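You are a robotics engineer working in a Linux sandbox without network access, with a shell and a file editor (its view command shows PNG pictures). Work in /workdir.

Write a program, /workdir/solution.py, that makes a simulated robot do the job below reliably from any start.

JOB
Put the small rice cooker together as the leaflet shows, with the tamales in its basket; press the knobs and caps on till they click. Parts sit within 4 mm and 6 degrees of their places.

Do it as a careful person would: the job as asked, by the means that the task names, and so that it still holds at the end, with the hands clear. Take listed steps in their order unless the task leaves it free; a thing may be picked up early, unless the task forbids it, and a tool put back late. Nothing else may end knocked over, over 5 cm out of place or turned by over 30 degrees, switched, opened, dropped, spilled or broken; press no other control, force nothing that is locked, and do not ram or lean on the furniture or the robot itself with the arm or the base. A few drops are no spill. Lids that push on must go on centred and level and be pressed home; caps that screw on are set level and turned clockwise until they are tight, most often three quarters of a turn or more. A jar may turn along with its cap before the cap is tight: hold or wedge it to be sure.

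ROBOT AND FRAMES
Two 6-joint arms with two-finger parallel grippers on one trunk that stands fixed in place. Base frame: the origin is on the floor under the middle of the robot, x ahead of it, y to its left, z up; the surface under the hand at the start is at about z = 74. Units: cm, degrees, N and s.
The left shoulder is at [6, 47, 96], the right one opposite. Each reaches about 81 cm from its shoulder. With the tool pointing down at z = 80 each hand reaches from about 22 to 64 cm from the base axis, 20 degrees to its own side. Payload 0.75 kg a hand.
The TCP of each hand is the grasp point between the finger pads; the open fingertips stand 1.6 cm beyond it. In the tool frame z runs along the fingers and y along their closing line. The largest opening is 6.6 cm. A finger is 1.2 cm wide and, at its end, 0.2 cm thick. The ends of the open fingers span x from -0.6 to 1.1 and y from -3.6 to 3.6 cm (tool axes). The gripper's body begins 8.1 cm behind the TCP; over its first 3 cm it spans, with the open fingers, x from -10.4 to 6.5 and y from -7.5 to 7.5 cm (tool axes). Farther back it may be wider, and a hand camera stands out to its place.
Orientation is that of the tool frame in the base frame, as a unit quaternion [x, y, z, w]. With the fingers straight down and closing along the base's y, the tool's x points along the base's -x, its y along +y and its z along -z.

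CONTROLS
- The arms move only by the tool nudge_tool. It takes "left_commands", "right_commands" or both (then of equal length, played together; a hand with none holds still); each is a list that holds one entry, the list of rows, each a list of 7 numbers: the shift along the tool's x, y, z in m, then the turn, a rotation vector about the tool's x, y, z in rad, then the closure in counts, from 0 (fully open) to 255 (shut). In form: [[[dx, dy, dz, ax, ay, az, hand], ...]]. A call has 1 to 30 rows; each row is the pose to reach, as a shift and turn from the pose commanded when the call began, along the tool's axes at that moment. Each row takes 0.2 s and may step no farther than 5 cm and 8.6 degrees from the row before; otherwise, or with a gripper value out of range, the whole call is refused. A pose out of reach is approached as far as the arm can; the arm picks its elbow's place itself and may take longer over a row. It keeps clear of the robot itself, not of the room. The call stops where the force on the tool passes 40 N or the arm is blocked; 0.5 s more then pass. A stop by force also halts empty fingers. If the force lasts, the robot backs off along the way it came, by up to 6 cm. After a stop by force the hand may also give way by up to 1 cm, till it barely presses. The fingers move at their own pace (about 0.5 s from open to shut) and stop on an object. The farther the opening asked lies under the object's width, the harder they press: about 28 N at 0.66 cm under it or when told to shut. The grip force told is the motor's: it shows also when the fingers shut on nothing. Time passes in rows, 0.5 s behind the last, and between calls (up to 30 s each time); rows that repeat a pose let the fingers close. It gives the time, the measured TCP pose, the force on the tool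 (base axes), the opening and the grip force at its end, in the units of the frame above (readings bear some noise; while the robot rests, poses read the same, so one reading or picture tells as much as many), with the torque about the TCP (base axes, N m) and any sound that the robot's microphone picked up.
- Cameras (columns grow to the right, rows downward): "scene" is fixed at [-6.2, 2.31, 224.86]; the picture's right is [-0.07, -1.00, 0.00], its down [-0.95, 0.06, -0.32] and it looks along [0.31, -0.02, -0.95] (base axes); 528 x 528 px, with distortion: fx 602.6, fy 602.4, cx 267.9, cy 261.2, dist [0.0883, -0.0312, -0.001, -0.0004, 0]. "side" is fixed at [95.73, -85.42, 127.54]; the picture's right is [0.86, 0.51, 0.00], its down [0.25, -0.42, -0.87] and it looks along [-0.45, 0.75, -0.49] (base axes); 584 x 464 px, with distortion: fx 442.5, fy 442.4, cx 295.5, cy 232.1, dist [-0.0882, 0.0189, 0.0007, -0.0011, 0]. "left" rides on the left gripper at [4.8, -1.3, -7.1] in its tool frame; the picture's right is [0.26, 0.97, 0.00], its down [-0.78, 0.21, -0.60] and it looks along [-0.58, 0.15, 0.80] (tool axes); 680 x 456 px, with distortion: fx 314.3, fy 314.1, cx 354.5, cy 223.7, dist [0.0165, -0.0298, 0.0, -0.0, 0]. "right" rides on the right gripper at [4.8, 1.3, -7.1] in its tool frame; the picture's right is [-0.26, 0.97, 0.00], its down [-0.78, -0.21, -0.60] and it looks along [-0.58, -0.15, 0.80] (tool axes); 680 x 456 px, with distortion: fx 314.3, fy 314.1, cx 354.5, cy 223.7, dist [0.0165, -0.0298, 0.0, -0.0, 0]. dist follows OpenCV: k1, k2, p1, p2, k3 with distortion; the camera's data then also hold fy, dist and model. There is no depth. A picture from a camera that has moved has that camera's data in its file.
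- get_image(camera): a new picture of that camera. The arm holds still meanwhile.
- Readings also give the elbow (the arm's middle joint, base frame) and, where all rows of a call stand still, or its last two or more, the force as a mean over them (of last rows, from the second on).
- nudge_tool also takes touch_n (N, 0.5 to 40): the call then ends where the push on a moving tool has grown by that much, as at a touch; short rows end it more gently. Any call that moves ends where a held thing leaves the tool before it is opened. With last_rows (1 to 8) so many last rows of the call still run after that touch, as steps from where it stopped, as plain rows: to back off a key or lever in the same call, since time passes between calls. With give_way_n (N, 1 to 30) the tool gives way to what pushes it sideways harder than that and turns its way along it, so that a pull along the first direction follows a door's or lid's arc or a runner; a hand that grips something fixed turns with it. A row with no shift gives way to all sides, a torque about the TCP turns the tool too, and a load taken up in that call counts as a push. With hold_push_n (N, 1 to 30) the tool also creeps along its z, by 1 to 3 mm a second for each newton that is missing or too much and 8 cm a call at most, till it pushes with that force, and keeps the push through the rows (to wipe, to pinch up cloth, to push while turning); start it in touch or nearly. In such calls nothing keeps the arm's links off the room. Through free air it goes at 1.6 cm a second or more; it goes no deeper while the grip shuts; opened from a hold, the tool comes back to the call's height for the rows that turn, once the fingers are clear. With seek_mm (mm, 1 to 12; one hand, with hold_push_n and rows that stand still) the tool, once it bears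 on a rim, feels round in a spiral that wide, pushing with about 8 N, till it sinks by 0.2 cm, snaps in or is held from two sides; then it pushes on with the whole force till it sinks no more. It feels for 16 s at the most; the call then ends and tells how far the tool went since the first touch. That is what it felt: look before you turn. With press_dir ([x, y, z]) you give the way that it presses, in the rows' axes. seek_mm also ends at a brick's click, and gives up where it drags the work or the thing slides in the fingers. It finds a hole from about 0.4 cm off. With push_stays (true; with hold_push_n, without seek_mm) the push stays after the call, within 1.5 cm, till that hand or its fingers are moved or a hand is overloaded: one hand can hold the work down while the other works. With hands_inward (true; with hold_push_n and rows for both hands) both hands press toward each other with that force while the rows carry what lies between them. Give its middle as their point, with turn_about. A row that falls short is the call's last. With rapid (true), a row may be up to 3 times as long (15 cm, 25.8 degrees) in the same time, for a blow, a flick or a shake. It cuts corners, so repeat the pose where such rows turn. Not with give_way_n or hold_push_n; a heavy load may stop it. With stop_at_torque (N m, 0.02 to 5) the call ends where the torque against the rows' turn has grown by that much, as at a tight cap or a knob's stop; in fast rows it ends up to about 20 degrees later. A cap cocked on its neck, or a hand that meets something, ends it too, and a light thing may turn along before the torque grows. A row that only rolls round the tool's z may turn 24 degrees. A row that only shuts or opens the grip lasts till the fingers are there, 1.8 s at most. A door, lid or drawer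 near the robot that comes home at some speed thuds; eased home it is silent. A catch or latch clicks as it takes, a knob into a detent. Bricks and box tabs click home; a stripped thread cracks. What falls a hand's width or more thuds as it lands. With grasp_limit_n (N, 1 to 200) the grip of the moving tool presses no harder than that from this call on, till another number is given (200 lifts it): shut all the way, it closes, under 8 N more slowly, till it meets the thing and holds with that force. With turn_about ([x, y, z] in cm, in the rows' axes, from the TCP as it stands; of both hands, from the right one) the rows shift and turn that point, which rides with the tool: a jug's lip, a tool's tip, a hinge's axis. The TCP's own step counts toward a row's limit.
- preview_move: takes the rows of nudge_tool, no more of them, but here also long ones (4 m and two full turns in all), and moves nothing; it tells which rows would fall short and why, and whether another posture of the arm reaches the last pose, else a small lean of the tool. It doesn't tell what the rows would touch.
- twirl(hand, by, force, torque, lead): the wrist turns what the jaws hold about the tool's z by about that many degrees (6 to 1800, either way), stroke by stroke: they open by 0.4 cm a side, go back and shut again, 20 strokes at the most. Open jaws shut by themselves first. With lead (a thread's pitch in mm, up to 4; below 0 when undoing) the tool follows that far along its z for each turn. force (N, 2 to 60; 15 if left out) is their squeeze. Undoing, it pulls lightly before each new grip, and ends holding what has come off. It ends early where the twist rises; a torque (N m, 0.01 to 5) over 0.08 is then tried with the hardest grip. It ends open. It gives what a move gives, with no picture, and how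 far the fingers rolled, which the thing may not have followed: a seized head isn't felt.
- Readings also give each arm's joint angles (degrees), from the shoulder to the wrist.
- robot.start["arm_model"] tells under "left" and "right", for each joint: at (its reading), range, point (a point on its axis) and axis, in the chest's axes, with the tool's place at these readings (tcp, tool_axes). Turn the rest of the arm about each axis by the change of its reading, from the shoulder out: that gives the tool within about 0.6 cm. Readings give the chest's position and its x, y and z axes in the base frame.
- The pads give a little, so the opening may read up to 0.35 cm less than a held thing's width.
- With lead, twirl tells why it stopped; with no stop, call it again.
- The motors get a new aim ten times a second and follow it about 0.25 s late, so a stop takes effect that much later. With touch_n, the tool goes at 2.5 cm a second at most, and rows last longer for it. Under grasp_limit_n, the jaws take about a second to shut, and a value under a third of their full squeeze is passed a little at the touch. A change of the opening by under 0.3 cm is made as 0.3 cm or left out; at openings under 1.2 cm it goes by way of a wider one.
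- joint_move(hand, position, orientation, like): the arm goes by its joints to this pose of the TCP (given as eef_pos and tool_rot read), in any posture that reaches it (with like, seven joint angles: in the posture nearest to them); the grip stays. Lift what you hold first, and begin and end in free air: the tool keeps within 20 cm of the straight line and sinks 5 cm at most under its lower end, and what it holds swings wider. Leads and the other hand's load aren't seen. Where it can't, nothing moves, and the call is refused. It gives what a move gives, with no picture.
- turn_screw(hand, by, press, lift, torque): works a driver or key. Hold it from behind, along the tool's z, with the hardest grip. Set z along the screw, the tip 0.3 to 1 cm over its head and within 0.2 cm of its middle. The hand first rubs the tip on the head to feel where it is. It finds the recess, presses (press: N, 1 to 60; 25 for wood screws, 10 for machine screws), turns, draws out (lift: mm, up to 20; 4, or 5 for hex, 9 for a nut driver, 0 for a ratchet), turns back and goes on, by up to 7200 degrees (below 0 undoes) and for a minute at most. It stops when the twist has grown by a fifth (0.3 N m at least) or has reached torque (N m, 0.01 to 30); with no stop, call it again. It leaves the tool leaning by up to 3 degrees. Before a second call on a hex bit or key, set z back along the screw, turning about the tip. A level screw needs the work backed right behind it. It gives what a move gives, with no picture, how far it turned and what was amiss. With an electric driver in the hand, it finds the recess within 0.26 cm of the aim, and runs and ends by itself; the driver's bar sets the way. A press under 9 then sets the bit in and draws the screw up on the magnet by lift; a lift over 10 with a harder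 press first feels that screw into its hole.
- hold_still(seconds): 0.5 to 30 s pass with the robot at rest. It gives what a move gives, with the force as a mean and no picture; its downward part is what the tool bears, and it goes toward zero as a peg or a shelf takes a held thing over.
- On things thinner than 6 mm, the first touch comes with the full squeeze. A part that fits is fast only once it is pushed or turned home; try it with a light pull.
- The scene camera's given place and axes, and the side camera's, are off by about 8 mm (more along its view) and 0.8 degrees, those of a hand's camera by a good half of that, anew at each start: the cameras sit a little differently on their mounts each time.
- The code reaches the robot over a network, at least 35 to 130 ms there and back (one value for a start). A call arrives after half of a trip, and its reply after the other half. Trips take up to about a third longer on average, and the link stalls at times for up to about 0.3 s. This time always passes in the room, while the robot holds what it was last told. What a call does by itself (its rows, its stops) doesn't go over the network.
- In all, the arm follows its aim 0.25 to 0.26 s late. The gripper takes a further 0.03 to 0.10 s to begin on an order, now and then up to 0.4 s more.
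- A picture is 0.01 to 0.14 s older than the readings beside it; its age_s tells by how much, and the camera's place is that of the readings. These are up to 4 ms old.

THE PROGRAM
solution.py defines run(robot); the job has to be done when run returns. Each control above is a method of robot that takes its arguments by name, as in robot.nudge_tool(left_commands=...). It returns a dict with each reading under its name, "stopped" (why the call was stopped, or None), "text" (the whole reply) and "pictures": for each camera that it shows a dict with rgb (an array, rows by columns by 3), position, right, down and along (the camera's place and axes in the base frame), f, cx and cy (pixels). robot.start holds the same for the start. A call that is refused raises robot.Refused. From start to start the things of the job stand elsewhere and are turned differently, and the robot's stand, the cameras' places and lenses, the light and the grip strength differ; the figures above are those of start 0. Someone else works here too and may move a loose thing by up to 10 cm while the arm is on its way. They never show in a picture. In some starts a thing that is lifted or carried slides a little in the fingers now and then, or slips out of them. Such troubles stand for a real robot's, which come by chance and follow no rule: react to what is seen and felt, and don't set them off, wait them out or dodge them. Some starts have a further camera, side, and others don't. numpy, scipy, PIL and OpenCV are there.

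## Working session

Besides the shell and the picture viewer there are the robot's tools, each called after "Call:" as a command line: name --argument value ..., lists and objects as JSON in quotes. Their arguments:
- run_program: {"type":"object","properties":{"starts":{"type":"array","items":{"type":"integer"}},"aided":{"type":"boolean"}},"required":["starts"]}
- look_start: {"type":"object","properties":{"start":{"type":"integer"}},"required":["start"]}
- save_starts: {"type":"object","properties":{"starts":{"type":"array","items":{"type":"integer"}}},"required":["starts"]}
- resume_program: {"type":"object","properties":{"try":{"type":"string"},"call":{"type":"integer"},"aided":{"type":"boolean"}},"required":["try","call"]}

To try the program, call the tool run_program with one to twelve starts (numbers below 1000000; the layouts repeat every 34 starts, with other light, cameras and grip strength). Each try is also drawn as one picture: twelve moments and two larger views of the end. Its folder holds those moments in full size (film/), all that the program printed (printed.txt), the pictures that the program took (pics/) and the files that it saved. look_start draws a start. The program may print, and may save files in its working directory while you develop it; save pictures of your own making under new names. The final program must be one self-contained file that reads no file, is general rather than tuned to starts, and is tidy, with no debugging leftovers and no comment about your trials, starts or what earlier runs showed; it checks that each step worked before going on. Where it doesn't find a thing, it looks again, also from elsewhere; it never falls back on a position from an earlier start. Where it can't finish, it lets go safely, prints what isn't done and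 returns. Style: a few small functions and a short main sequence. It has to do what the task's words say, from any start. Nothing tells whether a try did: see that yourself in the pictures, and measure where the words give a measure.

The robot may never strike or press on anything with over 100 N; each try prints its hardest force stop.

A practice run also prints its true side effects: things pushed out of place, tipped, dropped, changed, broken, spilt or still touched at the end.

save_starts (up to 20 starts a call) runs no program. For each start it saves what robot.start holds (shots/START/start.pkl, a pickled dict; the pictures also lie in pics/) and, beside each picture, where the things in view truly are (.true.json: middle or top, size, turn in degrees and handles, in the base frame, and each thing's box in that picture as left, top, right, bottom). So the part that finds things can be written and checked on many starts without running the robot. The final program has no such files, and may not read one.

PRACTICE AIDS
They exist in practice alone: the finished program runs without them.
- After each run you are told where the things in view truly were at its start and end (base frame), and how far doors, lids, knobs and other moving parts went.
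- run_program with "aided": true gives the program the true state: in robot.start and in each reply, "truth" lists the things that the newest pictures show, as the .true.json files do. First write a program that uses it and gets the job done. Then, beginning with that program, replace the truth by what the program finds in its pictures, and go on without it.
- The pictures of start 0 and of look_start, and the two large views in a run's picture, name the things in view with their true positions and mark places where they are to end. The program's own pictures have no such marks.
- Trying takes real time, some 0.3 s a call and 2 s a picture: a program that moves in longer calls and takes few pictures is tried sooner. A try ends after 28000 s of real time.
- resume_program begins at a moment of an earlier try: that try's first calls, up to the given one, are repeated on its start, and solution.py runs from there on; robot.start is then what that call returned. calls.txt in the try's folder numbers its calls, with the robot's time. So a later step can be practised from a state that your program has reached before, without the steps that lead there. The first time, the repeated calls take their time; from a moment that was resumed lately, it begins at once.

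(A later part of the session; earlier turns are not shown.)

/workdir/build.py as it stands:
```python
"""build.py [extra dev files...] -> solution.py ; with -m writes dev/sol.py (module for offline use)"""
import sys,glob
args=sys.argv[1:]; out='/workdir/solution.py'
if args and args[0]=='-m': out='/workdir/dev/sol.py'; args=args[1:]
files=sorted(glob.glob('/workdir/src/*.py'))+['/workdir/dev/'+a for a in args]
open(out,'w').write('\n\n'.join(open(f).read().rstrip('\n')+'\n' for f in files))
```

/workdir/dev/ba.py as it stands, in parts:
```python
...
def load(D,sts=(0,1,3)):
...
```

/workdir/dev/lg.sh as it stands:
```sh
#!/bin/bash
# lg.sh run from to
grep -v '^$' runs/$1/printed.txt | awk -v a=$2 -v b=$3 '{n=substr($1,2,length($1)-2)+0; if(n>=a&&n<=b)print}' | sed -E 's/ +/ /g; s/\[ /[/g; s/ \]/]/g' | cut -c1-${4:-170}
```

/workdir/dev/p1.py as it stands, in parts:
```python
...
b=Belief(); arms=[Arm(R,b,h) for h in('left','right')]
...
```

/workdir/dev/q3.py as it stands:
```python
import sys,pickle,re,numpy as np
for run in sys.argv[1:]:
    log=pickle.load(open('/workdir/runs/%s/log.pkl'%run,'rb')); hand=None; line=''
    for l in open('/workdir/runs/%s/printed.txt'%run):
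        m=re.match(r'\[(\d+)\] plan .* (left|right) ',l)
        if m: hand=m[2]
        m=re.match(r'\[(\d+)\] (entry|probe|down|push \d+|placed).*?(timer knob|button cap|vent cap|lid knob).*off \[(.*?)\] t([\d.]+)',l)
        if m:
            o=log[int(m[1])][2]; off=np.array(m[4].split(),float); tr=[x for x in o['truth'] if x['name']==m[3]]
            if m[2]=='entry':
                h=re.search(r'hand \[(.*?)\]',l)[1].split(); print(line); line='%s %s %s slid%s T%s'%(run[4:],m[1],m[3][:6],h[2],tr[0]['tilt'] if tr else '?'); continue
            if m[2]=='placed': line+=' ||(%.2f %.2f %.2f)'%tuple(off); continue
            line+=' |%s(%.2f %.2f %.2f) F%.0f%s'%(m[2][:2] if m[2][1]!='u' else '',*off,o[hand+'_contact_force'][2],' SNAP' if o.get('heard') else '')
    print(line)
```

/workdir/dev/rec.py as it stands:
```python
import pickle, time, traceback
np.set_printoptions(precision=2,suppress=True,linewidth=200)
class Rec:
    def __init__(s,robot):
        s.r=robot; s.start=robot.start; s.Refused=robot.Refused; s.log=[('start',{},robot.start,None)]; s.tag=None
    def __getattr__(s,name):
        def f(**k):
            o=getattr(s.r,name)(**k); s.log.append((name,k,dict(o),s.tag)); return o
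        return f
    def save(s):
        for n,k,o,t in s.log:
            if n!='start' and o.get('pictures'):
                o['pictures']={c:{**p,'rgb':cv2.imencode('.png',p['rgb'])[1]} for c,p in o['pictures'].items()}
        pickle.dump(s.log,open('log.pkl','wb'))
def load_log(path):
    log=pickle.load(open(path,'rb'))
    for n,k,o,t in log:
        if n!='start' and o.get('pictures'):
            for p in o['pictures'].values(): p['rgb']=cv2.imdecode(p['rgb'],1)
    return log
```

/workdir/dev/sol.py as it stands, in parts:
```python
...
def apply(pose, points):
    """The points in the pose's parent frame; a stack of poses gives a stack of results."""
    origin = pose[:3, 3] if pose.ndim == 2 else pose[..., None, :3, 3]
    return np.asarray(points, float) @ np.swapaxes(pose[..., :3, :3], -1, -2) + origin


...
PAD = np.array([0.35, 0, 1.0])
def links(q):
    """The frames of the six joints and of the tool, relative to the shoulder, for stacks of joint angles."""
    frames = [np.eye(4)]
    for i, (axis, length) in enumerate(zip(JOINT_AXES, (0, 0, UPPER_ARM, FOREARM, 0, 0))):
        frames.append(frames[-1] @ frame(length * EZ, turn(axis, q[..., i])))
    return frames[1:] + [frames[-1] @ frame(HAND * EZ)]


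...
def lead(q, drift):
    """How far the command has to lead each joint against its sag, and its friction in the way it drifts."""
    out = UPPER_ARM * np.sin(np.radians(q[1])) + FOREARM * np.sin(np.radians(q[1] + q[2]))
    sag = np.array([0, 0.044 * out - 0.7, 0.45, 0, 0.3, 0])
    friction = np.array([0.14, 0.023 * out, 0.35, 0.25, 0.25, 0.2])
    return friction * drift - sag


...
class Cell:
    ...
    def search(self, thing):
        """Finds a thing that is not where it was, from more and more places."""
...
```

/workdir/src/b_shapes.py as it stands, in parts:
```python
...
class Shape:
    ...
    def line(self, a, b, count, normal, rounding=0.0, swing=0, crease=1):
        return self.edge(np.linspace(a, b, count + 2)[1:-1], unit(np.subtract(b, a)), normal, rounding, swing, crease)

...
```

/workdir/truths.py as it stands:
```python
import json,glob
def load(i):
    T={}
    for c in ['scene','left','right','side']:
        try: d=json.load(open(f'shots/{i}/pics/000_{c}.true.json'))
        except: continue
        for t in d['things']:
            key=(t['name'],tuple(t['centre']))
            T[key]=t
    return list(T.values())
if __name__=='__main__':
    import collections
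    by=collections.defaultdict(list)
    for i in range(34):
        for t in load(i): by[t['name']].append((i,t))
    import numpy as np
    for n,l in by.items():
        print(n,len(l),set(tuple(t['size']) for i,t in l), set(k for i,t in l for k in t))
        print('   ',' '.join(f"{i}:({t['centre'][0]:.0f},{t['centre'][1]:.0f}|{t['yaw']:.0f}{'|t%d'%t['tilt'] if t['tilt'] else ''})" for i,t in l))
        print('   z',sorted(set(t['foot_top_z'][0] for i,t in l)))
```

```bash
cd /workdir; dev/lg.sh 012_start0 0 500 | cut -c1-190 | head -170
```

```text
[5] find body 0.66
[5] find basket 0.71
[5] find pot 0.57
[5] find outer lid 0.71
[5] find inner lid 0.46
[37] find leaflet 0.69
[37] find drip cup 0.58
[37] find vent cap 0.61
[37] find button cap 0.66
[37] find float valve 0.5
[37] find paddle holder 0.67
[37] find lid knob 0.53
[37] find paddle 0.5
[37] find timer knob 0.54
[37] find tamale 0.71
[37] find paddle socket 0.59
[37] find valve socket 0.56
[37] find tamale 0.65
[37] find tamale 0.53
[37] checkpoint 0 t=61
[37] plan timer knob left 0.03 True tilt 10.0 lean 0.0 0.0
[40] pick timer knob 0.51 | err [0.11 -0.21 -0.06] T0
[42] pick timer knob 0.55 | err [-0.02 -0.33 -0.09] T0
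[43] grip 2.59 27.6 [0.09 -0.16 -0.]
[45] held timer knob 0.49 | err [-0.1 -0.29 -0.06] T0 hand [-0.12 -0.09 0.01] [-0. -0.4 0.]
[48] held timer knob 0.49 | err [-0.07 -0.18 -0.13] T0 hand [-0.14 -0.07 0.04] [0.4 0.1 -0.6]
[48] over timer knob 0.58 off [0.09 0.26 3.32] t0.4 y0.0 | err [-0.07 -0.18 -0.13] T0 z7.3 hand [-0.14 -0.07 0.04] [0.4 0.1 -0.6]
[50] held timer knob 0.34 | err [0.03 -0.16 -0.2] T1 hand [-0.15 -0.05 0.09] [0.3 -1.5 -1.2]
[50] over timer knob 0.57 off [-0.13 0.09 1.85] t1.6 y0.0 | err [0.03 -0.16 -0.2] T1 z6.0 hand [-0.15 -0.05 0.09] [0.3 -1.5 -1.2]
[51] entry timer knob 0.00 off [0.08 -0.07 1.55] t0.2 y0.0 hand [-0.15 -0.05 0.09] [0.3 -1.5 -1.2]
[52] probe 0.31 timer knob 0.00 off [-0.01 0.19 0.57] t0.4 y0.0 hand [-0.15 -0.05 0.09] [0.3 -1.5 -1.2]
[53] down timer knob 0.00 off [-0.01 0.07 0.02] t0.3 y0.0 hand [-0.15 -0.05 0.09] [0.3 -1.5 -1.2]
[54] push 8 [-0.1, 2.1, 12.3] timer knob 0.00 off [-0. 0.08 -0.03] t0.2 y0.0 hand [-0.15 -0.05 0.09] [0.3 -1.5 -1.2]
[55] heard snap
[55] push 16 [6.7, -5.8, 23.5] timer knob 0.00 off [-0.05 0.11 -0.14] t0.3 y0.0 hand [-0.15 -0.05 0.09] [0.3 -1.5 -1.2]
[59] placed timer knob 0.45 off [-0.01 -0.01 0.04] t0.5 y0.0 | err [-0.03 -0.22 -0.02] T0 z4.0
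[59] checkpoint 1 t=103
[59] plan button cap left 0.09 True tilt 15.0 lean 0.0 0.0
[63] pick button cap 0.66 | err [-0.47 0.05 -0.15] T0
[66] pick button cap 0.68 | err [-0.46 0.05 -0.18] T0
[67] grip 2.0 27.7 [0.09 0.07 0.12]
[69] held button cap 0.55 | err [-0.49 0. -0.21] T4 hand [-0.09 -0.06 -0.16] [0.1 -0.6 -0.]
[73] held button cap 0.54 | err [0.06 -0.17 -0.08] T3 hand [-0.06 -0.08 -0.18] [0.2 -0.9 -0.]
[73] over button cap 0.60 off [0.18 -0.16 3.36] t0.3 y0.0 | err [0.06 -0.17 -0.08] T3 z7.4 hand [-0.06 -0.08 -0.18] [0.2 -0.9 -0.]
[75] held button cap 0.48 | err [0.1 -0.23 -0.08] T3 hand [-0.04 -0.09 -0.2] [0.2 -1.2 -0.1]
[75] over button cap 0.58 off [-0.18 -0.02 1.86] t0.5 y0.0 | err [0.1 -0.23 -0.08] T3 z5.9 hand [-0.04 -0.09 -0.2] [0.2 -1.2 -0.1]
[77] entry button cap 0.00 off [-0.01 0.15 1.17] t0.5 y0.0 hand [-0.04 -0.09 -0.2] [0.2 -1.2 -0.1]
[78] probe 0.08 button cap 0.00 off [0.01 0.03 0.34] t0.4 y0.0 hand [-0.04 -0.09 -0.2] [0.2 -1.2 -0.1]
[79] down button cap 0.00 off [0. 0.04 0.09] t0.5 y0.0 hand [-0.04 -0.09 -0.2] [0.2 -1.2 -0.1]
[80] push 8 [3.7, -4.3, 16.2] button cap 0.00 off [-0.02 0.06 0.09] t0.7 y0.0 hand [-0.04 -0.09 -0.2] [0.2 -1.2 -0.1]
[81] push 16 [-2.8, 5.9, 19.9] button cap 0.00 off [-0.03 0.08 0.08] t0.7 y0.0 hand [-0.04 -0.09 -0.2] [0.2 -1.2 -0.1]
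[82] push 24 [7.5, -10.7, 30.9] button cap 0.00 off [-0.05 0.14 0.08] t0.6 y0.0 hand [-0.04 -0.09 -0.2] [0.2 -1.2 -0.1]
[83] push 31 [2.8, -1.7, 34.5] button cap 0.00 off [-0.06 0.15 0.07] t0.6 y0.0 hand [-0.04 -0.09 -0.2] [0.2 -1.2 -0.1]
[86] held button cap 0.53 | err [0.1 -0.2 -0.13] T3 hand [-0.04 -0.09 -0.2] [0.1 -1.5 -0.1]
[86] over button cap 0.61 off [0.01 -0.12 3.11] t0.2 y0.0 | err [0.1 -0.2 -0.13] T3 z7.1 hand [-0.04 -0.09 -0.2] [0.1 -1.5 -0.1]
[88] held button cap 0.51 | err [0.05 -0.2 -0.17] T3 hand [-0.04 -0.09 -0.2] [0.1 -1.8 -0.1]
[88] over button cap 0.60 off [0.11 -0.07 2.08] t0.1 y0.0 | err [0.05 -0.2 -0.17] T3 z6.1 hand [-0.04 -0.09 -0.2] [0.1 -1.8 -0.1]
[90] entry button cap 0.00 off [-0.04 -0.09 1.06] t0.3 y0.0 hand [-0.04 -0.09 -0.2] [0.1 -1.8 -0.1]
[91] probe 0.06 button cap 0.00 off [0.04 0.08 0.32] t0.1 y0.0 hand [-0.04 -0.09 -0.2] [0.1 -1.8 -0.1]
[92] down button cap 0.00 off [0.01 0.07 0.1] t0.2 y0.0 hand [-0.04 -0.09 -0.2] [0.1 -1.8 -0.1]
[93] push 8 [-0.2, 2.4, 12.6] button cap 0.00 off [0.01 0.09 0.09] t0.2 y0.0 hand [-0.04 -0.09 -0.2] [0.1 -1.8 -0.1]
[94] push 16 [5.9, -7.7, 24.3] button cap 0.00 off [-0.01 0.13 0.08] t0.3 y0.0 hand [-0.04 -0.09 -0.2] [0.1 -1.8 -0.1]
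[95] push 24 [1.3, 1.2, 29.2] button cap 0.00 off [-0.01 0.12 0.09] t0.3 y0.0 hand [-0.04 -0.09 -0.2] [0.1 -1.8 -0.1]
[96] push 31 [2.1, -1.0, 33.3] button cap 0.00 off [-0.03 0.13 0.09] t0.3 y0.0 hand [-0.04 -0.09 -0.2] [0.1 -1.8 -0.1]
[99] held button cap 0.54 | err [0.08 -0.18 -0.07] T3 hand [-0.03 -0.08 -0.2] [0.1 -2.1 -0.1]
[99] over button cap 0.60 off [-0. -0.04 3.17] t0.1 y0.0 | err [0.08 -0.18 -0.07] T3 z7.2 hand [-0.03 -0.08 -0.2] [0.1 -2.1 -0.1]
[101] held button cap 0.49 | err [0.13 -0.33 0.1] T3 hand [-0.03 -0.09 -0.19] [0. -2.4 -0.2]
[101] over button cap 0.59 off [0.05 0.01 2.05] t0.3 y0.0 | err [0.13 -0.33 0.1] T3 z5.8 hand [-0.03 -0.09 -0.19] [0. -2.4 -0.2]
[102] entry button cap 0.00 off [0.07 0.01 1.35] t0.1 y0.0 hand [-0.03 -0.09 -0.19] [0. -2.4 -0.2]
[103] probe 0.30 button cap 0.00 off [0.03 0.14 0.56] t0.3 y0.0 hand [-0.03 -0.09 -0.19] [0. -2.4 -0.2]
[104] down button cap 0.00 off [0.07 0.07 0.19] t0.2 y0.0 hand [-0.03 -0.09 -0.19] [0. -2.4 -0.2]
[105] push 8 [-2.7, 7.5, 12.9] button cap 0.00 off [0.06 0.09 0.18] t0.5 y0.0 hand [-0.03 -0.09 -0.19] [0. -2.4 -0.2]
[106] push 16 [-1.2, 2.2, 18.7] button cap 0.00 off [0.05 0.1 0.17] t0.5 y0.0 hand [-0.03 -0.09 -0.19] [0. -2.4 -0.2]
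[107] push 24 [5.4, -6.9, 30.6] button cap 0.00 off [0.03 0.15 0.16] t0.5 y0.0 hand [-0.03 -0.09 -0.19] [0. -2.4 -0.2]
[108] push 31 [1.0, 1.3, 34.8] button cap 0.00 off [0.01 0.16 0.15] t0.5 y0.0 hand [-0.03 -0.09 -0.19] [0. -2.4 -0.2]
[111] held button cap 0.53 | err [0.04 -0.17 -0.12] T3 hand [-0.03 -0.08 -0.2] [0. -2.5 -0.2]
[111] over button cap 0.58 off [-0.12 -0.18 2.93] t0.2 y0.0 | err [0.04 -0.17 -0.12] T3 z6.9 hand [-0.03 -0.08 -0.2] [0. -2.5 -0.2]
[113] held button cap 0.51 | err [0.08 -0.16 -0.09] T3 hand [-0.03 -0.08 -0.2] [0.1 -2.5 -0.2]
[113] over button cap 0.58 off [-0.03 0.05 2.06] t0.4 y0.0 | err [0.08 -0.16 -0.09] T3 z6.1 hand [-0.03 -0.08 -0.2] [0.1 -2.5 -0.2]
[115] entry button cap 0.00 off [0.06 -0.24 0.84] t0.1 y0.0 hand [-0.03 -0.08 -0.2] [0.1 -2.5 -0.2]
[116] probe 0.44 button cap 0.00 off [0.1 0.15 0.7] t0.3 y0.0 hand [-0.03 -0.08 -0.2] [0.1 -2.5 -0.2]
[117] down button cap 0.00 off [-0.01 0.09 0.09] t0.5 y0.0 hand [-0.03 -0.08 -0.2] [0.1 -2.5 -0.2]
[118] push 8 [5.6, -8.1, 16.8] button cap 0.00 off [-0.02 0.11 0.08] t0.5 y0.0 hand [-0.03 -0.08 -0.2] [0.1 -2.5 -0.2]
[119] push 16 [2.2, -2.2, 20.8] button cap 0.00 off [-0.04 0.13 0.08] t0.5 y0.0 hand [-0.03 -0.08 -0.2] [0.1 -2.5 -0.2]
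[120] push 24 [0.0, 2.9, 23.8] button cap 0.00 off [-0.05 0.14 0.08] t0.5 y0.0 hand [-0.03 -0.08 -0.2] [0.1 -2.5 -0.2]
[121] push 31 [2.9, -1.7, 32.9] button cap 0.00 off [-0.06 0.17 0.07] t0.6 y0.0 hand [-0.03 -0.08 -0.2] [0.1 -2.5 -0.2]
[124] held button cap 0.51 | err [0.08 -0.2 -0.11] T8 hand [-0.07 -0.07 -0.23] [0. -2.2 -0.2]
[124] over button cap 0.60 off [0.01 -0.14 3.04] t0.7 y0.0 | err [0.08 -0.2 -0.11] T8 z7.0 hand [-0.07 -0.07 -0.23] [0. -2.2 -0.2]
[126] held button cap 0.50 | err [0.15 -0.19 -0.16] T7 hand [-0.09 -0.07 -0.21] [-0.2 -2. -0.2]
[126] over button cap 0.58 off [0.01 0.14 2.1] t0.6 y0.0 | err [0.15 -0.19 -0.16] T7 z6.1 hand [-0.09 -0.07 -0.21] [-0.2 -2. -0.2]
[127] entry button cap 0.00 off [0.03 -0.09 1.49] t0.2 y0.0 hand [-0.09 -0.07 -0.21] [-0.2 -2. -0.2]
[128] probe -0.03 button cap 0.00 off [0.01 0.13 0.23] t0.6 y0.0 hand [-0.09 -0.07 -0.21] [-0.2 -2. -0.2]
[129] down button cap 0.00 off [0.02 0.11 0.12] t0.3 y0.0 hand [-0.09 -0.07 -0.21] [-0.2 -2. -0.2]
[130] push 8 [-4.4, 9.7, 9.5] button cap 0.00 off [0.01 0.14 0.11] t0.3 y0.0 hand [-0.09 -0.07 -0.21] [-0.2 -2. -0.2]
[131] push 16 [1.8, 0.3, 18.7] button cap 0.00 off [-0. 0.16 0.1] t0.2 y0.0 hand [-0.09 -0.07 -0.21] [-0.2 -2. -0.2]
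[132] push 24 [6.0, -6.1, 28.5] button cap 0.00 off [-0.04 0.17 0.09] t0.3 y0.0 hand [-0.09 -0.07 -0.21] [-0.2 -2. -0.2]
[133] push 31 [-0.9, 5.0, 30.6] button cap 0.00 off [-0.05 0.18 0.09] t0.3 y0.0 hand [-0.09 -0.07 -0.21] [-0.2 -2. -0.2]
[135] TROUBLE the button cap does not go in
[139] held button cap 0.37 | err [0.01 -0.33 -0.16] T7 hand [-0.08 -0.12 -0.24] [-1.1 -2.5 -0.5]
[143] plan button cap left 0.09 True tilt 15.0 lean 0.0 0.0
[146] pick button cap 0.51 | err [-0.04 -0.31 -0.06] T0
[149] pick button cap 0.51 | err [-0.09 -0.44 -0.07] T0
[150] grip 2.0 27.8 [0.06 -0.01 0.05]
[152] held button cap 0.49 | err [-0.01 -0.43 -0.13] T0 hand [-0.02 -0.08 -0.03] [0.1 0.1 -0.]
[155] held button cap 0.57 | err [0.09 -0.25 -0.14] T1 hand [-0.01 -0.09 -0.03] [0.1 -0.4 -0.1]
[155] over button cap 0.59 off [-0.12 0.09 3.4] t0.5 y0.0 | err [0.09 -0.25 -0.14] T1 z7.4 hand [-0.01 -0.09 -0.03] [0.1 -0.4 -0.1]
[157] held button cap 0.55 | err [0.08 -0.2 -0.06] T1 hand [-0.01 -0.09 -0.03] [0.2 -0.9 -0.1]
[157] over button cap 0.58 off [0.35 0.09 2.18] t1.1 y0.0 | err [0.08 -0.2 -0.06] T1 z6.2 hand [-0.01 -0.09 -0.03] [0.2 -0.9 -0.1]
[159] entry button cap 0.00 off [0.01 0.1 1.16] t0.1 y0.0 hand [-0.01 -0.09 -0.03] [0.2 -0.9 -0.1]
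[160] probe -0.12 button cap 0.00 off [-0.05 0.03 0.14] t0.3 y0.0 hand [-0.01 -0.09 -0.03] [0.2 -0.9 -0.1]
[161] down button cap 0.00 off [-0.02 0.01 0.05] t0.3 y0.0 hand [-0.01 -0.09 -0.03] [0.2 -0.9 -0.1]
[162] push 8 [-2.9, 5.0, 10.8] button cap 0.00 off [-0.01 0.02 0.01] t0.4 y0.0 hand [-0.01 -0.09 -0.03] [0.2 -0.9 -0.1]
[163] push 16 [-1.6, 3.3, 14.7] button cap 0.00 off [-0.06 0.08 -0.05] t0.4 y0.0 hand [-0.01 -0.09 -0.03] [0.2 -0.9 -0.1]
[164] push 24 [9.3, -12.4, 27.3] button cap 0.00 off [-0.06 0.11 -0.06] t0.3 y0.0 hand [-0.01 -0.09 -0.03] [0.2 -0.9 -0.1]
[165] push 31 [0.9, 1.4, 28.4] button cap 0.00 off [-0.07 0.11 -0.05] t0.4 y0.0 hand [-0.01 -0.09 -0.03] [0.2 -0.9 -0.1]
[168] held button cap 0.57 | err [0.12 -0.22 -0.11] T0 hand [-0.01 -0.08 -0.02] [0.1 -1.3 -0.1]
[168] over button cap 0.57 off [0.06 0.02 3.33] t0.5 y0.0 | err [0.12 -0.22 -0.11] T0 z7.4 hand [-0.01 -0.08 -0.02] [0.1 -1.3 -0.1]
[170] held button cap 0.53 | err [0.17 -0.18 -0.08] T0 hand [-0.01 -0.09 -0.03] [0.1 -1.4 -0.1]
[170] over button cap 0.59 off [0.03 -0.23 2.06] t0.1 y0.0 | err [0.17 -0.18 -0.08] T0 z6.1 hand [-0.01 -0.09 -0.03] [0.1 -1.4 -0.1]
[171] entry button cap 0.00 off [0.04 0.01 1.35] t0.2 y0.0 hand [-0.01 -0.09 -0.03] [0.1 -1.4 -0.1]
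[172] probe 0.42 button cap 0.00 off [0.07 0.2 0.68] t0.7 y0.0 hand [-0.01 -0.09 -0.03] [0.1 -1.4 -0.1]
[173] down button cap 0.00 off [0.13 0.16 0.6] t0.4 y0.0 hand [-0.01 -0.09 -0.03] [0.1 -1.4 -0.1]
[174] heard snap
[174] push 8 [1.1, -1.2, 14.6] button cap 0.00 off [0.02 0.09 -0.03] t0.3 y0.0 hand [-0.01 -0.09 -0.03] [0.1 -1.4 -0.1]
[178] placed button cap 0.59 off [-0. 0.02 -0.03] t0.4 y0.0 | err [0.14 -0.15 -0.07] T0 z4.0
[178] checkpoint 2 t=272
[178] plan pot left 0.02 True tilt 30.0 lean 0.0 0.4
[183] pick pot 0.69 | err [-0.26 0.14 0.] T0
[185] pick pot 0.61 | err [-0.27 0.14 0.] T0
[186] grip 0.27 27.8 [0.09 -0.13 -0.06]
[188] held pot 0.50 | err [-0.51 0.12 0.04] T2 hand [0.17 -0.17 0.] [0.9 1.4 -0.6]
[193] held pot 0.61 | err [-0. 0.02 0.12] T1 hand [0.23 -0.2 -0.03] [2.9 -0. 1.4]
[193] over pot 0.60 off [0.08 -0.01 10.32] t1.4 y0.0 | err [-0. 0.02 0.12] T1 z13.9 hand [0.23 -0.2 -0.03] [2.9 -0. 1.4]
[196] held pot 0.63 | err [0.09 0.04 -0.01] T1 hand [0.23 -0.21 -0.04] [2.9 0.1 1.3]
[196] over pot 0.56 off [-0.18 0.1 8.99] t0.6 y0.0 | err [0.09 0.04 -0.01] T1 z12.7 hand [0.23 -0.21 -0.04] [2.9 0.1 1.3]
[198] entry pot 0.00 off [-0.09 0.07 7.36] t0.3 y0.0 hand [0.23 -0.21 -0.04] [2.9 0.1 1.3]
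[199] probe 0.44 pot 0.00 off [0.13 0.12 7.36] t0.5 y0.0 hand [0.23 -0.21 -0.04] [2.9 0.1 1.3]
[202] held pot 0.59 | err [0.09 0.03 -0.12] T1 hand [0.25 -0.22 -0.04] [2.9 0.3 1.2]
[202] over pot 0.45 off [-0.18 -0.01 10.18] t0.7 y0.0 | err [0.09 0.03 -0.12] T1 z14.0 hand [0.25 -0.22 -0.04] [2.9 0.3 1.2]
[205] held pot 0.60 | err [0.16 0.04 -0.03] T0 hand [0.23 -0.22 -0.05] [2.8 0.3 1.]
[205] over pot 0.51 off [-0.03 0.15 9.37] t0.1 y0.0 | err [0.16 0.04 -0.03] T0 z13.2 hand [0.23 -0.22 -0.05] [2.8 0.3 1.]
[206] entry pot 0.00 off [0.13 -0.06 8.] t0.4 y0.0 hand [0.23 -0.22 -0.05] [2.8 0.3 1.]
[207] probe 0.05 pot 0.00 off [0.08 -0.01 6.95] t0.0 y0.0 hand [0.23 -0.22 -0.05] [2.8 0.3 1.]
[208] down pot 0.00 off [-0.08 0.11 0.41] t0.2 y0.0 hand [0.23 -0.22 -0.05] [2.8 0.3 1.]
[212] placed pot 0.72 off [-0.14 0.03 0.08] t0.4 y0.0 | err [0.1 0.02 -0.02] T0 z4.0
[212] checkpoint 3 t=316
[212] plan basket right 0.0 True tilt 20.0 lean 0.0 0.0
[216] pick basket 0.71 | err [0.76 0.33 0.09] T0
[218] pick basket 0.72 | err [0.74 0.32 0.09] T0
[219] grip 0.3 28.1 [0.07 -0.1 -0.07]
[221] held basket 0.66 | err [0.58 0.28 0.17] T1 hand [0.04 -0.02 -0.11] [0.9 -0.4 0.2]
[226] held basket 0.63 | err [-0.1 0.05 0.13] T1 hand [0.05 -0.02 -0.12] [0.8 -0.1 -0.]
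[226] over basket 0.62 off [0.12 -0.24 3.29] t0.6 y1.1 | err [-0.2 0.03 0.15] T1 z11.7 hand [0.05 -0.02 -0.12] [0.8 -0.1 -0.]
[229] held basket 0.63 | err [-0.05 -0.01 0.07] T1 hand [0.05 -0.02 -0.12] [1. -0.3 -0.1]
[229] over basket 0.59 off [-0.02 0.15 2.02] t0.6 y0.0 | err [-0.15 -0.03 0.08] T1 z10.4 hand [0.05 -0.02 -0.12] [1. -0.3 -0.1]
[230] entry basket 0.00 off [-0.03 -0.06 1.] t0.3 y-0.1 hand [0.05 -0.02 -0.12] [1. -0.3 -0.1]
[231] probe 0.33 basket 0.00 off [0.01 0.05 0.48] t0.1 y-0.1 hand [0.05 -0.02 -0.12] [1. -0.3 -0.1]
[234] held basket 0.62 | err [0.13 -0.01 0.09] T0 hand [0.05 -0.01 -0.13] [1.4 -0.7 -0.2]
[234] over basket 0.52 off [0.1 0. 2.85] t0.7 y0.0 | err [0.03 -0.03 0.11] T0 z11.4 hand [0.05 -0.01 -0.13] [1.4 -0.7 -0.2]
[237] held basket 0.63 | err [0.18 -0.01 0.06] T1 hand [0.05 -0.01 -0.12] [1.5 -0.8 -0.2]
[237] over basket 0.63 off [-0.04 0.17 2.22] t0.5 y-0.1 | err [0.08 -0.03 0.08] T1 z10.7 hand [0.05 -0.01 -0.12] [1.5 -0.8 -0.2]
[238] entry basket 0.00 off [0.06 0.01 1.28] t0.1 y-0.1 hand [0.05 -0.01 -0.12] [1.5 -0.8 -0.2]
[239] probe 0.08 basket 0.00 off [0.06 0.02 0.17] t0.6 y0.3 hand [0.05 -0.01 -0.12] [1.5 -0.8 -0.2]
[240] down basket 0.00 off [-0.08 0.02 0.12] t0.3 y-0.1 hand [0.05 -0.01 -0.12] [1.5 -0.8 -0.2]
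[244] placed basket 0.69 off [-0.01 0.05 -0.01] t0.4 y0.1 | err [0.08 -0.14 0.05] T0 z8.6
[244] checkpoint 4 t=355
[244] plan tamale left 2.45 True tilt 40.0 lean 14.0 0.8
[248] pick tamale 0.58 | err [0.27 -0.33 0.17] T0
[250] pick tamale 0.58 | err [0.2 -0.28 0.16] T0
[251] grip 2.7 3.6 [0.11 0.18 0.09]
```

```bash
cd /workdir; cat > dev/plot.py <<'E'
import cv2,numpy as np
def scatter(x,y,c=None,title='',w=330,h=250):
    im=np.full((h,w,3),255,np.uint8)
    x0,x1=np.percentile(x,[1,99]); y0,y1=np.percentile(y,[1,99]); dx=(x1-x0)*.05+1e-9; dy=(y1-y0)*.1+1e-9; x0-=dx;x1+=dx;y0-=dy;y1+=dy
    rng=np.random.default_rng(1); pal=rng.integers(0,220,(200,3))
    X=lambda v:int((v-x0)/(x1-x0)*w); Y=lambda v:int(h-(v-y0)/(y1-y0)*h)
    cv2.line(im,(X(0),0),(X(0),h),(200,200,200)); cv2.line(im,(0,Y(0)),(w,Y(0)),(200,200,200))
    for i in range(len(x)): cv2.circle(im,(X(x[i]),Y(y[i])),1,tuple(int(v) for v in pal[int(c[i])%200]) if c is not None else (0,0,0),-1)
    cv2.putText(im,title,(3,12),0,.4,(0,0,0)); cv2.putText(im,'x %.2f..%.2f y %.2f..%.2f'%(x0,x1,y0,y1),(3,h-4),0,.4,(0,0,200)); cv2.rectangle(im,(0,0),(w-1,h-1),(0,0,0))
    return im
def grid(rows,path='/workdir/v/a.png'): cv2.imwrite(path,np.vstack([np.hstack(r) for r in rows]))
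E
cat > dev/k6.py <<'E'
import sys; sys.path.insert(0,'/workdir/dev')
from plot import *
D=np.load('/tmp/k5.npy'); K=np.array([160,240,300,55,110,50]); m=(D[:,2]==0); c=D[m,0]*2+(D[m,1]>0)
grid([[scatter(D[m,16+j],D[m,10+j],c,'cmd-q vs tau %d'%j) for j in range(6)],
      [scatter(np.clip(D[m,22+j],-1,1),D[m,16+j],c,'tau vs dq') for j in range(6)],
      [scatter(D[m,3],D[m,10+j]+np.degrees(D[m,16+j]/K[j]),c,'resid vs call') for j in range(6)]])
E
ls /tmp/k5.npy && python dev/k6.py
```

```text
/tmp/k5.npy
```

View /workdir/v/a.png

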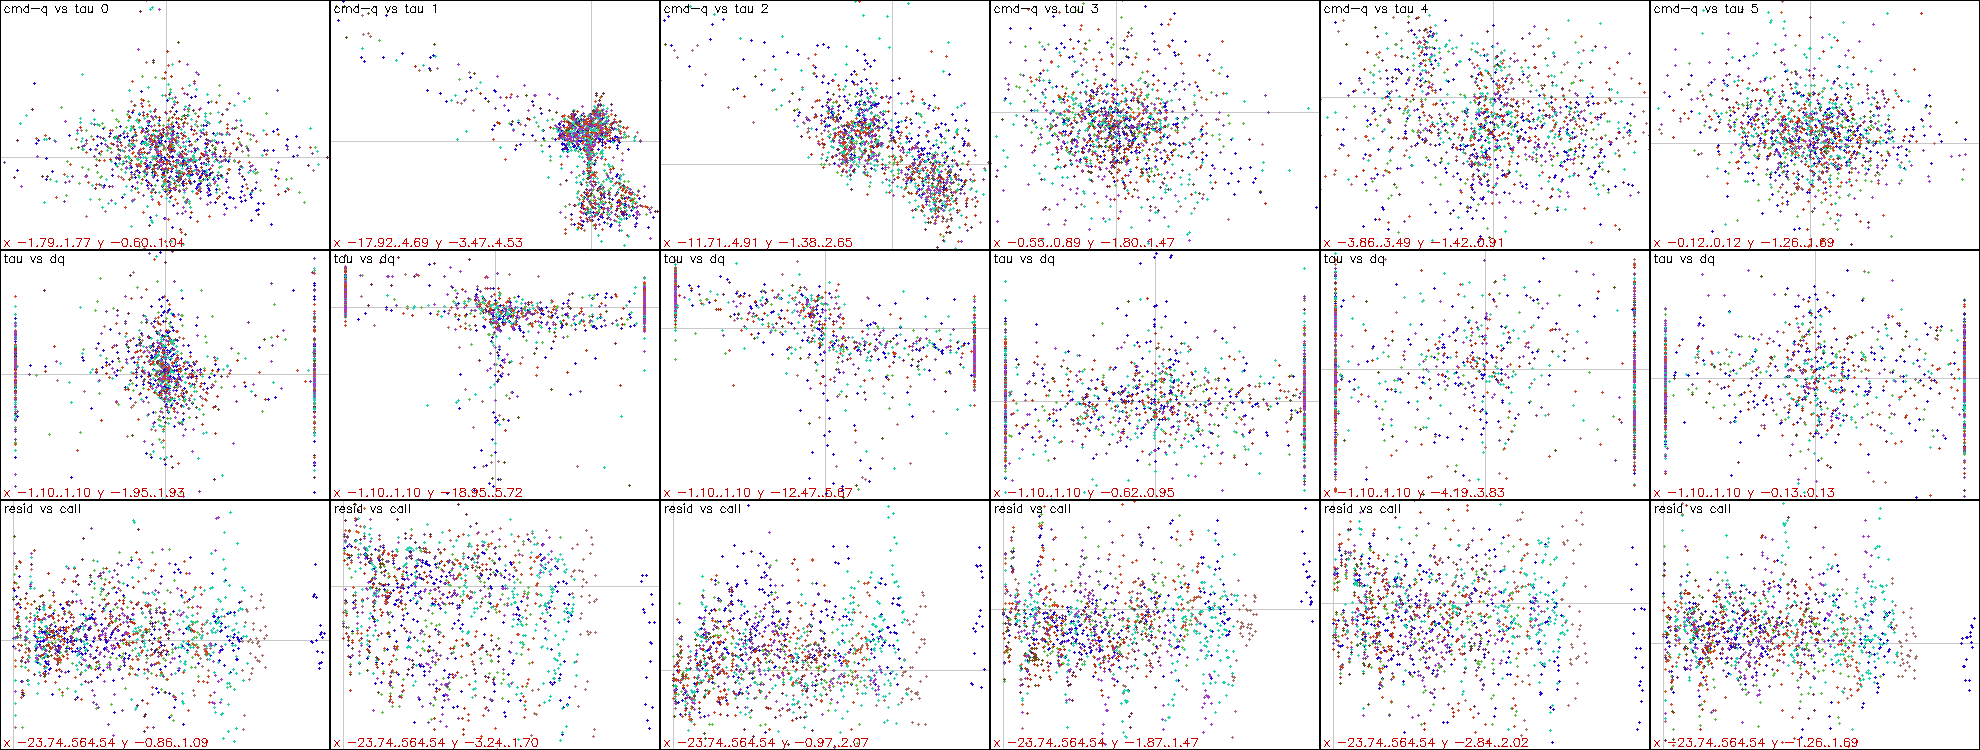

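```bash
cd /workdir; python build.py -m rec.py; cat > dev/k7.py <<'E'
import sys; sys.path.insert(0,'/workdir/dev')
from plot import *
from sol import *
np.set_printoptions(precision=3,suppress=True,linewidth=200)
D=np.load('/tmp/k5.npy')
# residual against lead with drift from measured dq sign of command change
rows=[]
for key in np.unique(D[:,:3],axis=0):
    S=D[(D[:,:3]==key).all(1)]
    drift=np.zeros(6); E=[]
    for r in S:
        q,dq,dc=r[4:10],r[22:28],r[28:34]
        if np.abs(dc).max()<1e-6: E.append(None); continue
        drift=np.clip(drift+dq/0.04,-1,1)
        E.append((r[10:16]-lead(q,drift),q,dq,dc,r[34:37],drift.copy()))
    E=[e for e in E if e is not None]
    rows.append(E)
for alpha in (1,.8,.6,.45,.3,.15):
    err=[]; cart=[]
    for E in rows:
        if len(E)<5: continue
        est=E[0][0]
        for k in range(1,len(E)):
            e,q,dq,dc,F,dr=E[k]
            free=F[2]<7 and E[k-1][4][2]<7
            if free and np.abs(dq).max()<4 and dq[1]>0.2 and E[k-1][2][1]>.2 and k>3:
                err.append(e-est); cart.append(apply(links(q+e-est)[-1],PAD)-apply(links(q)[-1],PAD))
            est=est+alpha*(e-est) if F[2]<7 else est
    print(alpha,len(err),1.48*np.median(np.abs(err),0),np.std(err,0),1.48*np.median(np.abs(cart),0),np.std(cart,0))
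A=[e for E in rows[:] for e in E if e[4][2]<7]
e=np.array([a[0] for a in A]); dq=np.array([a[2] for a in A]); q=np.array([a[1] for a in A]); dc=np.array([a[3] for a in A]); dr=np.array([a[5] for a in A])
raw=e+np.array([lead(a[1],a[5]) for a in A])
prev=np.vstack([raw[:1],raw[:-1]])
grid([[scatter(np.clip(dq[:,j],-1.5,1.5),raw[:,j],None,'cmd-q vs dq %d'%j) for j in range(6)],
      [scatter(np.clip(dq[:,j],-1.5,1.5),e[:,j],None,'e vs dq') for j in range(6)],
      [scatter(np.clip(dc[:,j],-2,2),np.clip(dq[:,j],-2,2),None,'dq vs dc') for j in range(6)]])
E
python dev/k7.py
```

```text
1 150 [0.155 0.212 0.473 0.316 0.361 0.336] [0.151 0.298 0.506 0.348 0.403 0.35 ] [0.126 0.127 0.152] [0.134 0.141 0.275]
0.8 150 [0.135 0.198 0.46  0.296 0.31  0.294] [0.143 0.276 0.472 0.319 0.373 0.329] [0.153 0.129 0.178] [0.13  0.133 0.253]
0.6 150 [0.126 0.191 0.419 0.28  0.337 0.29 ] [0.141 0.267 0.451 0.307 0.352 0.321] [0.165 0.12  0.191] [0.13  0.13  0.248]
0.45 150 [0.128 0.202 0.403 0.365 0.331 0.32 ] [0.144 0.267 0.444 0.318 0.343 0.327] [0.164 0.121 0.237] [0.133 0.133 0.253]
0.3 150 [0.135 0.186 0.413 0.404 0.331 0.375] [0.149 0.27  0.447 0.351 0.341 0.342] [0.158 0.117 0.244] [0.14  0.142 0.261]
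0.15 150 [0.13  0.22  0.456 0.434 0.344 0.328] [0.152 0.276 0.473 0.381 0.352 0.357] [0.158 0.124 0.253] [0.145 0.154 0.269]
```

View /workdir/v/a.png

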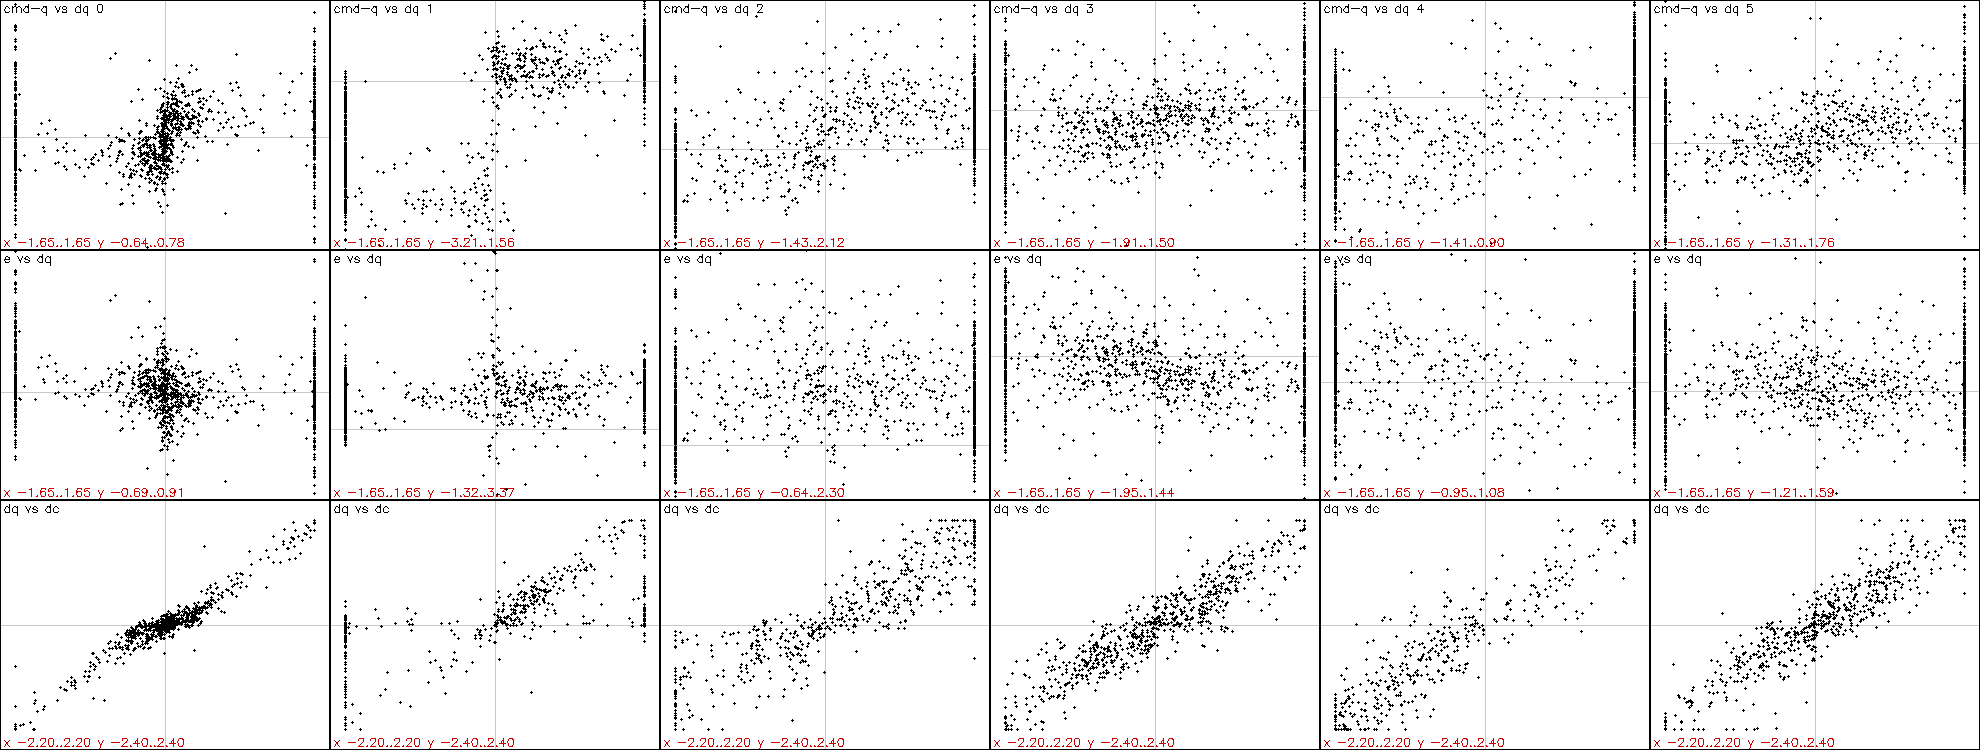

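```bash
cd /workdir; python dev/q3.py 012_start0 012_start1 012_start5 012_start8 012_start9 012_start18 | cut -c1-250
```

```text
start0 51 timer  slid0.09 T2 |pr(-0.01 0.19 0.57) F9 |do(-0.01 0.07 0.02) F5 |(-0.00 0.08 -0.03) F12 |(-0.05 0.11 -0.14) F24 SNAP ||(-0.01 -0.01 0.04)
start0 77 button slid-0.2 T3 |pr(0.01 0.03 0.34) F3 |do(0.00 0.04 0.09) F10 |(-0.02 0.06 0.09) F16 |(-0.03 0.08 0.08) F20 |(-0.05 0.14 0.08) F31 |(-0.06 0.15 0.07) F34
start0 90 button slid-0.2 T3 |pr(0.04 0.08 0.32) F3 |do(0.01 0.07 0.10) F7 |(0.01 0.09 0.09) F13 |(-0.01 0.13 0.08) F24 |(-0.01 0.12 0.09) F29 |(-0.03 0.13 0.09) F33
start0 102 button slid-0.19 T3 |pr(0.03 0.14 0.56) F3 |do(0.07 0.07 0.19) F7 |(0.06 0.09 0.18) F13 |(0.05 0.10 0.17) F19 |(0.03 0.15 0.16) F31 |(0.01 0.16 0.15) F35
start0 115 button slid-0.2 T3 |pr(0.10 0.15 0.70) F3 |do(-0.01 0.09 0.09) F10 |(-0.02 0.11 0.08) F17 |(-0.04 0.13 0.08) F21 |(-0.05 0.14 0.08) F24 |(-0.06 0.17 0.07) F33
start0 127 button slid-0.21 T7 |pr(0.01 0.13 0.23) F4 |do(0.02 0.11 0.12) F1 |(0.01 0.14 0.11) F10 |(-0.00 0.16 0.10) F19 |(-0.04 0.17 0.09) F28 |(-0.05 0.18 0.09) F31
start0 159 button slid-0.03 T0 |pr(-0.05 0.03 0.14) F2 |do(-0.02 0.01 0.05) F2 |(-0.01 0.02 0.01) F11 |(-0.06 0.08 -0.05) F15 |(-0.06 0.11 -0.06) F27 |(-0.07 0.11 -0.05) F28
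start0 171 button slid-0.03 T0 |pr(0.07 0.20 0.68) F9 |do(0.13 0.16 0.60) F11 |(0.02 0.09 -0.03) F15 SNAP ||(-0.00 0.02 -0.03)
start0 421 vent c slid-0. T1 |pr(-0.15 0.04 0.91) F8 |do(-0.20 0.19 0.81) F13 |(-0.15 0.21 0.76) F19 |(-0.10 0.15 0.61) F24 |(0.34 -0.10 -0.45) F26 |(0.34 -0.13 -0.51) F35
start0 433 vent c slid0.18 T28 |pr(-0.13 0.08 0.83) F3 |do(0.04 0.11 -0.05) F4 |(0.09 0.01 -0.13) F6 |(0.14 -0.10 -0.19) F15 |(0.21 -0.21 -0.26) F17 |(0.20 -0.24 -0.32) F25
start0 446 vent c slid0.07 T22 |pr(0.01 -0.01 0.58) F3 |do(0.03 -0.02 0.04) F3 |(0.05 0.07 -0.31) F15 |(0.19 -0.02 -0.37) F14 |(0.24 -0.01 -0.44) F25
start0 478 vent c slid0.01 T0 |pr(0.00 0.12 0.87) F7 |do(-0.09 0.29 0.77) F13 |(-0.08 0.24 0.67) F21 |(-0.01 0.15 0.50) F26 |(0.27 -0.02 -0.45) F26 |(0.27 -0.09 -0.49) F32
start0 491 vent c slid-1.2 T18 |pr(-0.02 0.07 1.40) F6 |do(-0.09 0.10 0.90) F13 |(-0.11 0.12 0.71) F26 |(-0.13 0.10 0.67) F34
start0 522 vent c slid-0.04 T0 |pr(0.05 -0.04 0.42) F4 |do(0.03 -0.03 0.25) F2 |(0.12 -0.11 -0.19) F7 |(0.13 -0.13 -0.25) F14 SNAP ||(-0.02 0.03 -0.05)
start0 545 lid kn slid-0. T0 |pr(-0.01 0.07 0.63) F4 |do(0.08 0.07 0.12) F8 |(0.09 0.09 0.10) F15 |(0.01 0.12 -0.02) F24 SNAP ||(0.08 0.08 0.02)

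start1 55 timer  slid-0.04 T4 |pr(-0.11 -0.01 0.46) F3 |do(-0.04 -0.01 0.11) F6 |(-0.04 -0.01 -0.06) F13 SNAP ||(0.01 -0.00 -0.05)
start1 79 button slid-0.05 T1 |pr(-0.04 0.07 0.25) F2 |do(0.03 0.12 0.08) F3 |(0.03 0.09 -0.04) F14 SNAP ||(0.02 0.05 -0.08)
start1 302 vent c slid0.02 T1 |pr(0.02 -0.00 0.74) F2 |do(0.02 0.09 -0.10) F7 |(0.04 0.07 -0.20) F12 SNAP ||(-0.01 0.05 0.05)
start1 325 lid kn slid0.01 T1 |pr(0.00 0.01 0.65) F2 |do(0.07 0.08 0.13) F9 |(0.06 0.08 0.10) F13 |(-0.00 0.04 -0.03) F22 SNAP ||(0.02 0.10 0.04)

start5 52 timer  slid-0.22 T1 |pr(0.23 0.15 0.83) F10 |do(0.34 0.36 0.64) F12 |(0.28 0.43 0.43) F18 |(0.28 0.43 0.39) F27 |(0.22 0.36 0.18) F26 |(-0.11 -0.22 -0.80) F29
start5 65 timer  slid-1.03 T1 |pr(0.03 0.08 0.70) F8 |do(0.09 0.15 0.60) F14 |(0.15 0.27 0.36) F18 |(0.17 0.24 0.17) F21 |(0.16 0.25 0.15) F30

start8 52 timer  slid-0.02 T1 |pr(-0.10 0.02 0.73) F14 |do(-0.11 0.04 0.71) F16 |(-0.12 0.07 0.63) F21 |(0.03 -0.01 -0.27) F20 SNAP ||(-0.02 0.02 0.01)
start8 76 button slid-0.22 T3 |pr(0.13 0.09 0.74) F3 |do(0.11 0.10 0.63) F11 |(-0.04 0.03 -0.09) F13 SNAP ||(0.01 0.05 -0.07)
start8 315 vent c slid-0.11 T1 |pr(-0.07 0.09 0.87) F6 |do(-0.11 0.25 0.76) F16 |(-0.07 0.22 0.72) F15 |(0.00 0.15 0.54) F22 |(0.18 -0.07 -0.54) F26 SNAP ||(-0.32 -0.44 -0.05)
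start8 340 lid kn slid-0.01 T0 |pr(-0.03 -0.01 0.47) F4 |do(0.01 0.02 0.15) F6 |(0.06 0.08 0.09) F12 |(0.04 0.04 -0.01) F19 SNAP ||(0.00 0.02 0.02)

start9 54 timer  slid0.05 T1 |pr(-0.01 0.01 0.28) F2 |do(-0.04 0.05 0.14) F3 |(-0.04 0.05 0.02) F16 |(0.02 0.06 -0.05) F18 SNAP ||(-0.01 0.01 0.02)
start9 79 button slid-0.14 T2 |pr(-0.02 0.00 0.29) F2 |do(0.03 0.03 0.12) F2 |(0.02 0.03 -0.04) F12 SNAP ||(0.01 0.01 0.00)

start18 52 timer  slid-0.05 T1 |pr(-0.00 0.13 0.72) F10 |do(0.03 0.23 0.62) F15 |(-0.03 0.10 -0.05) F16 |(-0.04 0.08 -0.19) F24 SNAP ||(-0.02 0.01 0.01)
start18 77 button slid0.02 T2 |pr(0.09 -0.01 0.65) F6 |do(0.01 0.00 -0.02) F12 SNAP ||(-0.03 -0.00 -0.09)
```

```bash
cd /workdir; cat dev/p1.py; python - <<'E'
import sys; sys.path.insert(0,'.')
import truths
for i in range(34):
    T=truths.load(i); b=[t for t in T if 'body' in t['name']][0]
    print(i,b['centre'][:2],b['yaw'],end=' | ')
E
```

```text
"""reachability of the seats"""
from off import *
sys.path.insert(0,'..'); import os; os.chdir('..'); from truths import load
import pickle
def things_of(i):
    T=truth_things(load(i))
    return T
start=pickle.load(open('shots/0/start.pkl','rb'))
class R: start=start
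b=Belief(); arms=[Arm(R,b,h) for h in('left','right')]
zp=3.6; zb=zp+8.66; zi=zb+4.28; zo=zi+.2
SEATS=[('timer knob',(-2.6,-12.9,4.04),0,.9),('button cap',(2.6,-12.9,4.04),0,.9),('pot',(0,0,zp+.5),0,7.5),('basket',(0,0,zb),0,.8),
('tamale',(0,0,zb+1),0,4),('tamale',(0,4.26,zb+1),0,4),('tamale',(0,-4.26,zb+1),0,4),('inner lid',(0,0,zi),0,.8),('outer lid',(0,0,zo),0,5),('float valve',(-5.5,0,zo+1.18),0,1.3),('vent cap',(5.5,0,zo+2.4),0,1.2),('lid knob',(0,0,zi+4.2),0,1),
('paddle holder',(9.3,-8.4,3.95),0,4.5),('drip cup',(-9.3,-8.4,5.22),0,3.2),('paddle',(9.3,-8.4,4.2),48,6)]
if __name__=='__main__':
  for i in range(34):
    T=things_of(i); body=[t for t in T if t.name=='body'][0]; world=[body]; out=[]
    for n,p,yaw,depth in SEATS:
        goal=body.pose@upright(p,yaw); G=grasps(n); s=''
        for a in arms:
            c=grasp_costs(a,n,goal,goal@G,depth+1.2,world); ok=np.isfinite(c)
            s+=a.name[0].upper()+'%d'%np.degrees(np.arccos(-G[ok,2,2].min())).round() if ok.any() else '-'
        out.append(n[:2]+n[-1]+':'+s); world.append(Thing(n,goal))
    print(i,body.pose[:2,3].round(),' '.join(out),flush=True)
0 [49.1, -0.1] -90.0 | 1 [47.4, -1.9] -90.0 | 2 [37.5, 2.2] 2.0 | 3 [53.0, 3.3] -89.0 | 4 [57.4, 4.3] -91.0 | 5 [46.8, -1.7] -91.0 | 6 [51.2, 4.1] 93.0 | 7 [45.3, -3.4] 1.0 | 8 [48.0, -1.3] -92.0 | 9 [48.7, -0.4] -88.0 | 10 [49.6, 3.2] -172.0 | 11 [48.5, -0.1] -88.0 | 12 [53.7, 2.5] -89.0 | 13 [53.5, 1.5] -90.0 | 14 [47.4, -1.9] -90.0 | 15 [44.9, -4.2] -89.0 | 16 [53.9, 2.5] -84.0 | 17 [50.4, 9.3] 91.0 | 18 [47.4, 8.1] -90.0 | 19 [47.7, -0.7] -88.0 | 20 [46.4, -1.6] -94.0 | 21 [47.0, -0.8] -91.0 | 22 [53.6, -0.9] -85.0 | 23 [47.5, -1.4] -88.0 | 24 [53.0, 4.9] -89.0 | 25 [47.8, -3.1] -90.0 | 26 [46.9, -3.3] -87.0 | 27 [52.4, 3.1] -90.0 | 28 [48.0, -2.1] -93.0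 | 29 [48.7, -4.1] -92.0 | 30 [47.1, -3.8] -88.0 | 31 [48.8, -2.3] -101.0 | 32 [48.5, -1.3] -90.0 | 33 [48.1, -0.6] -91.0 | 
```

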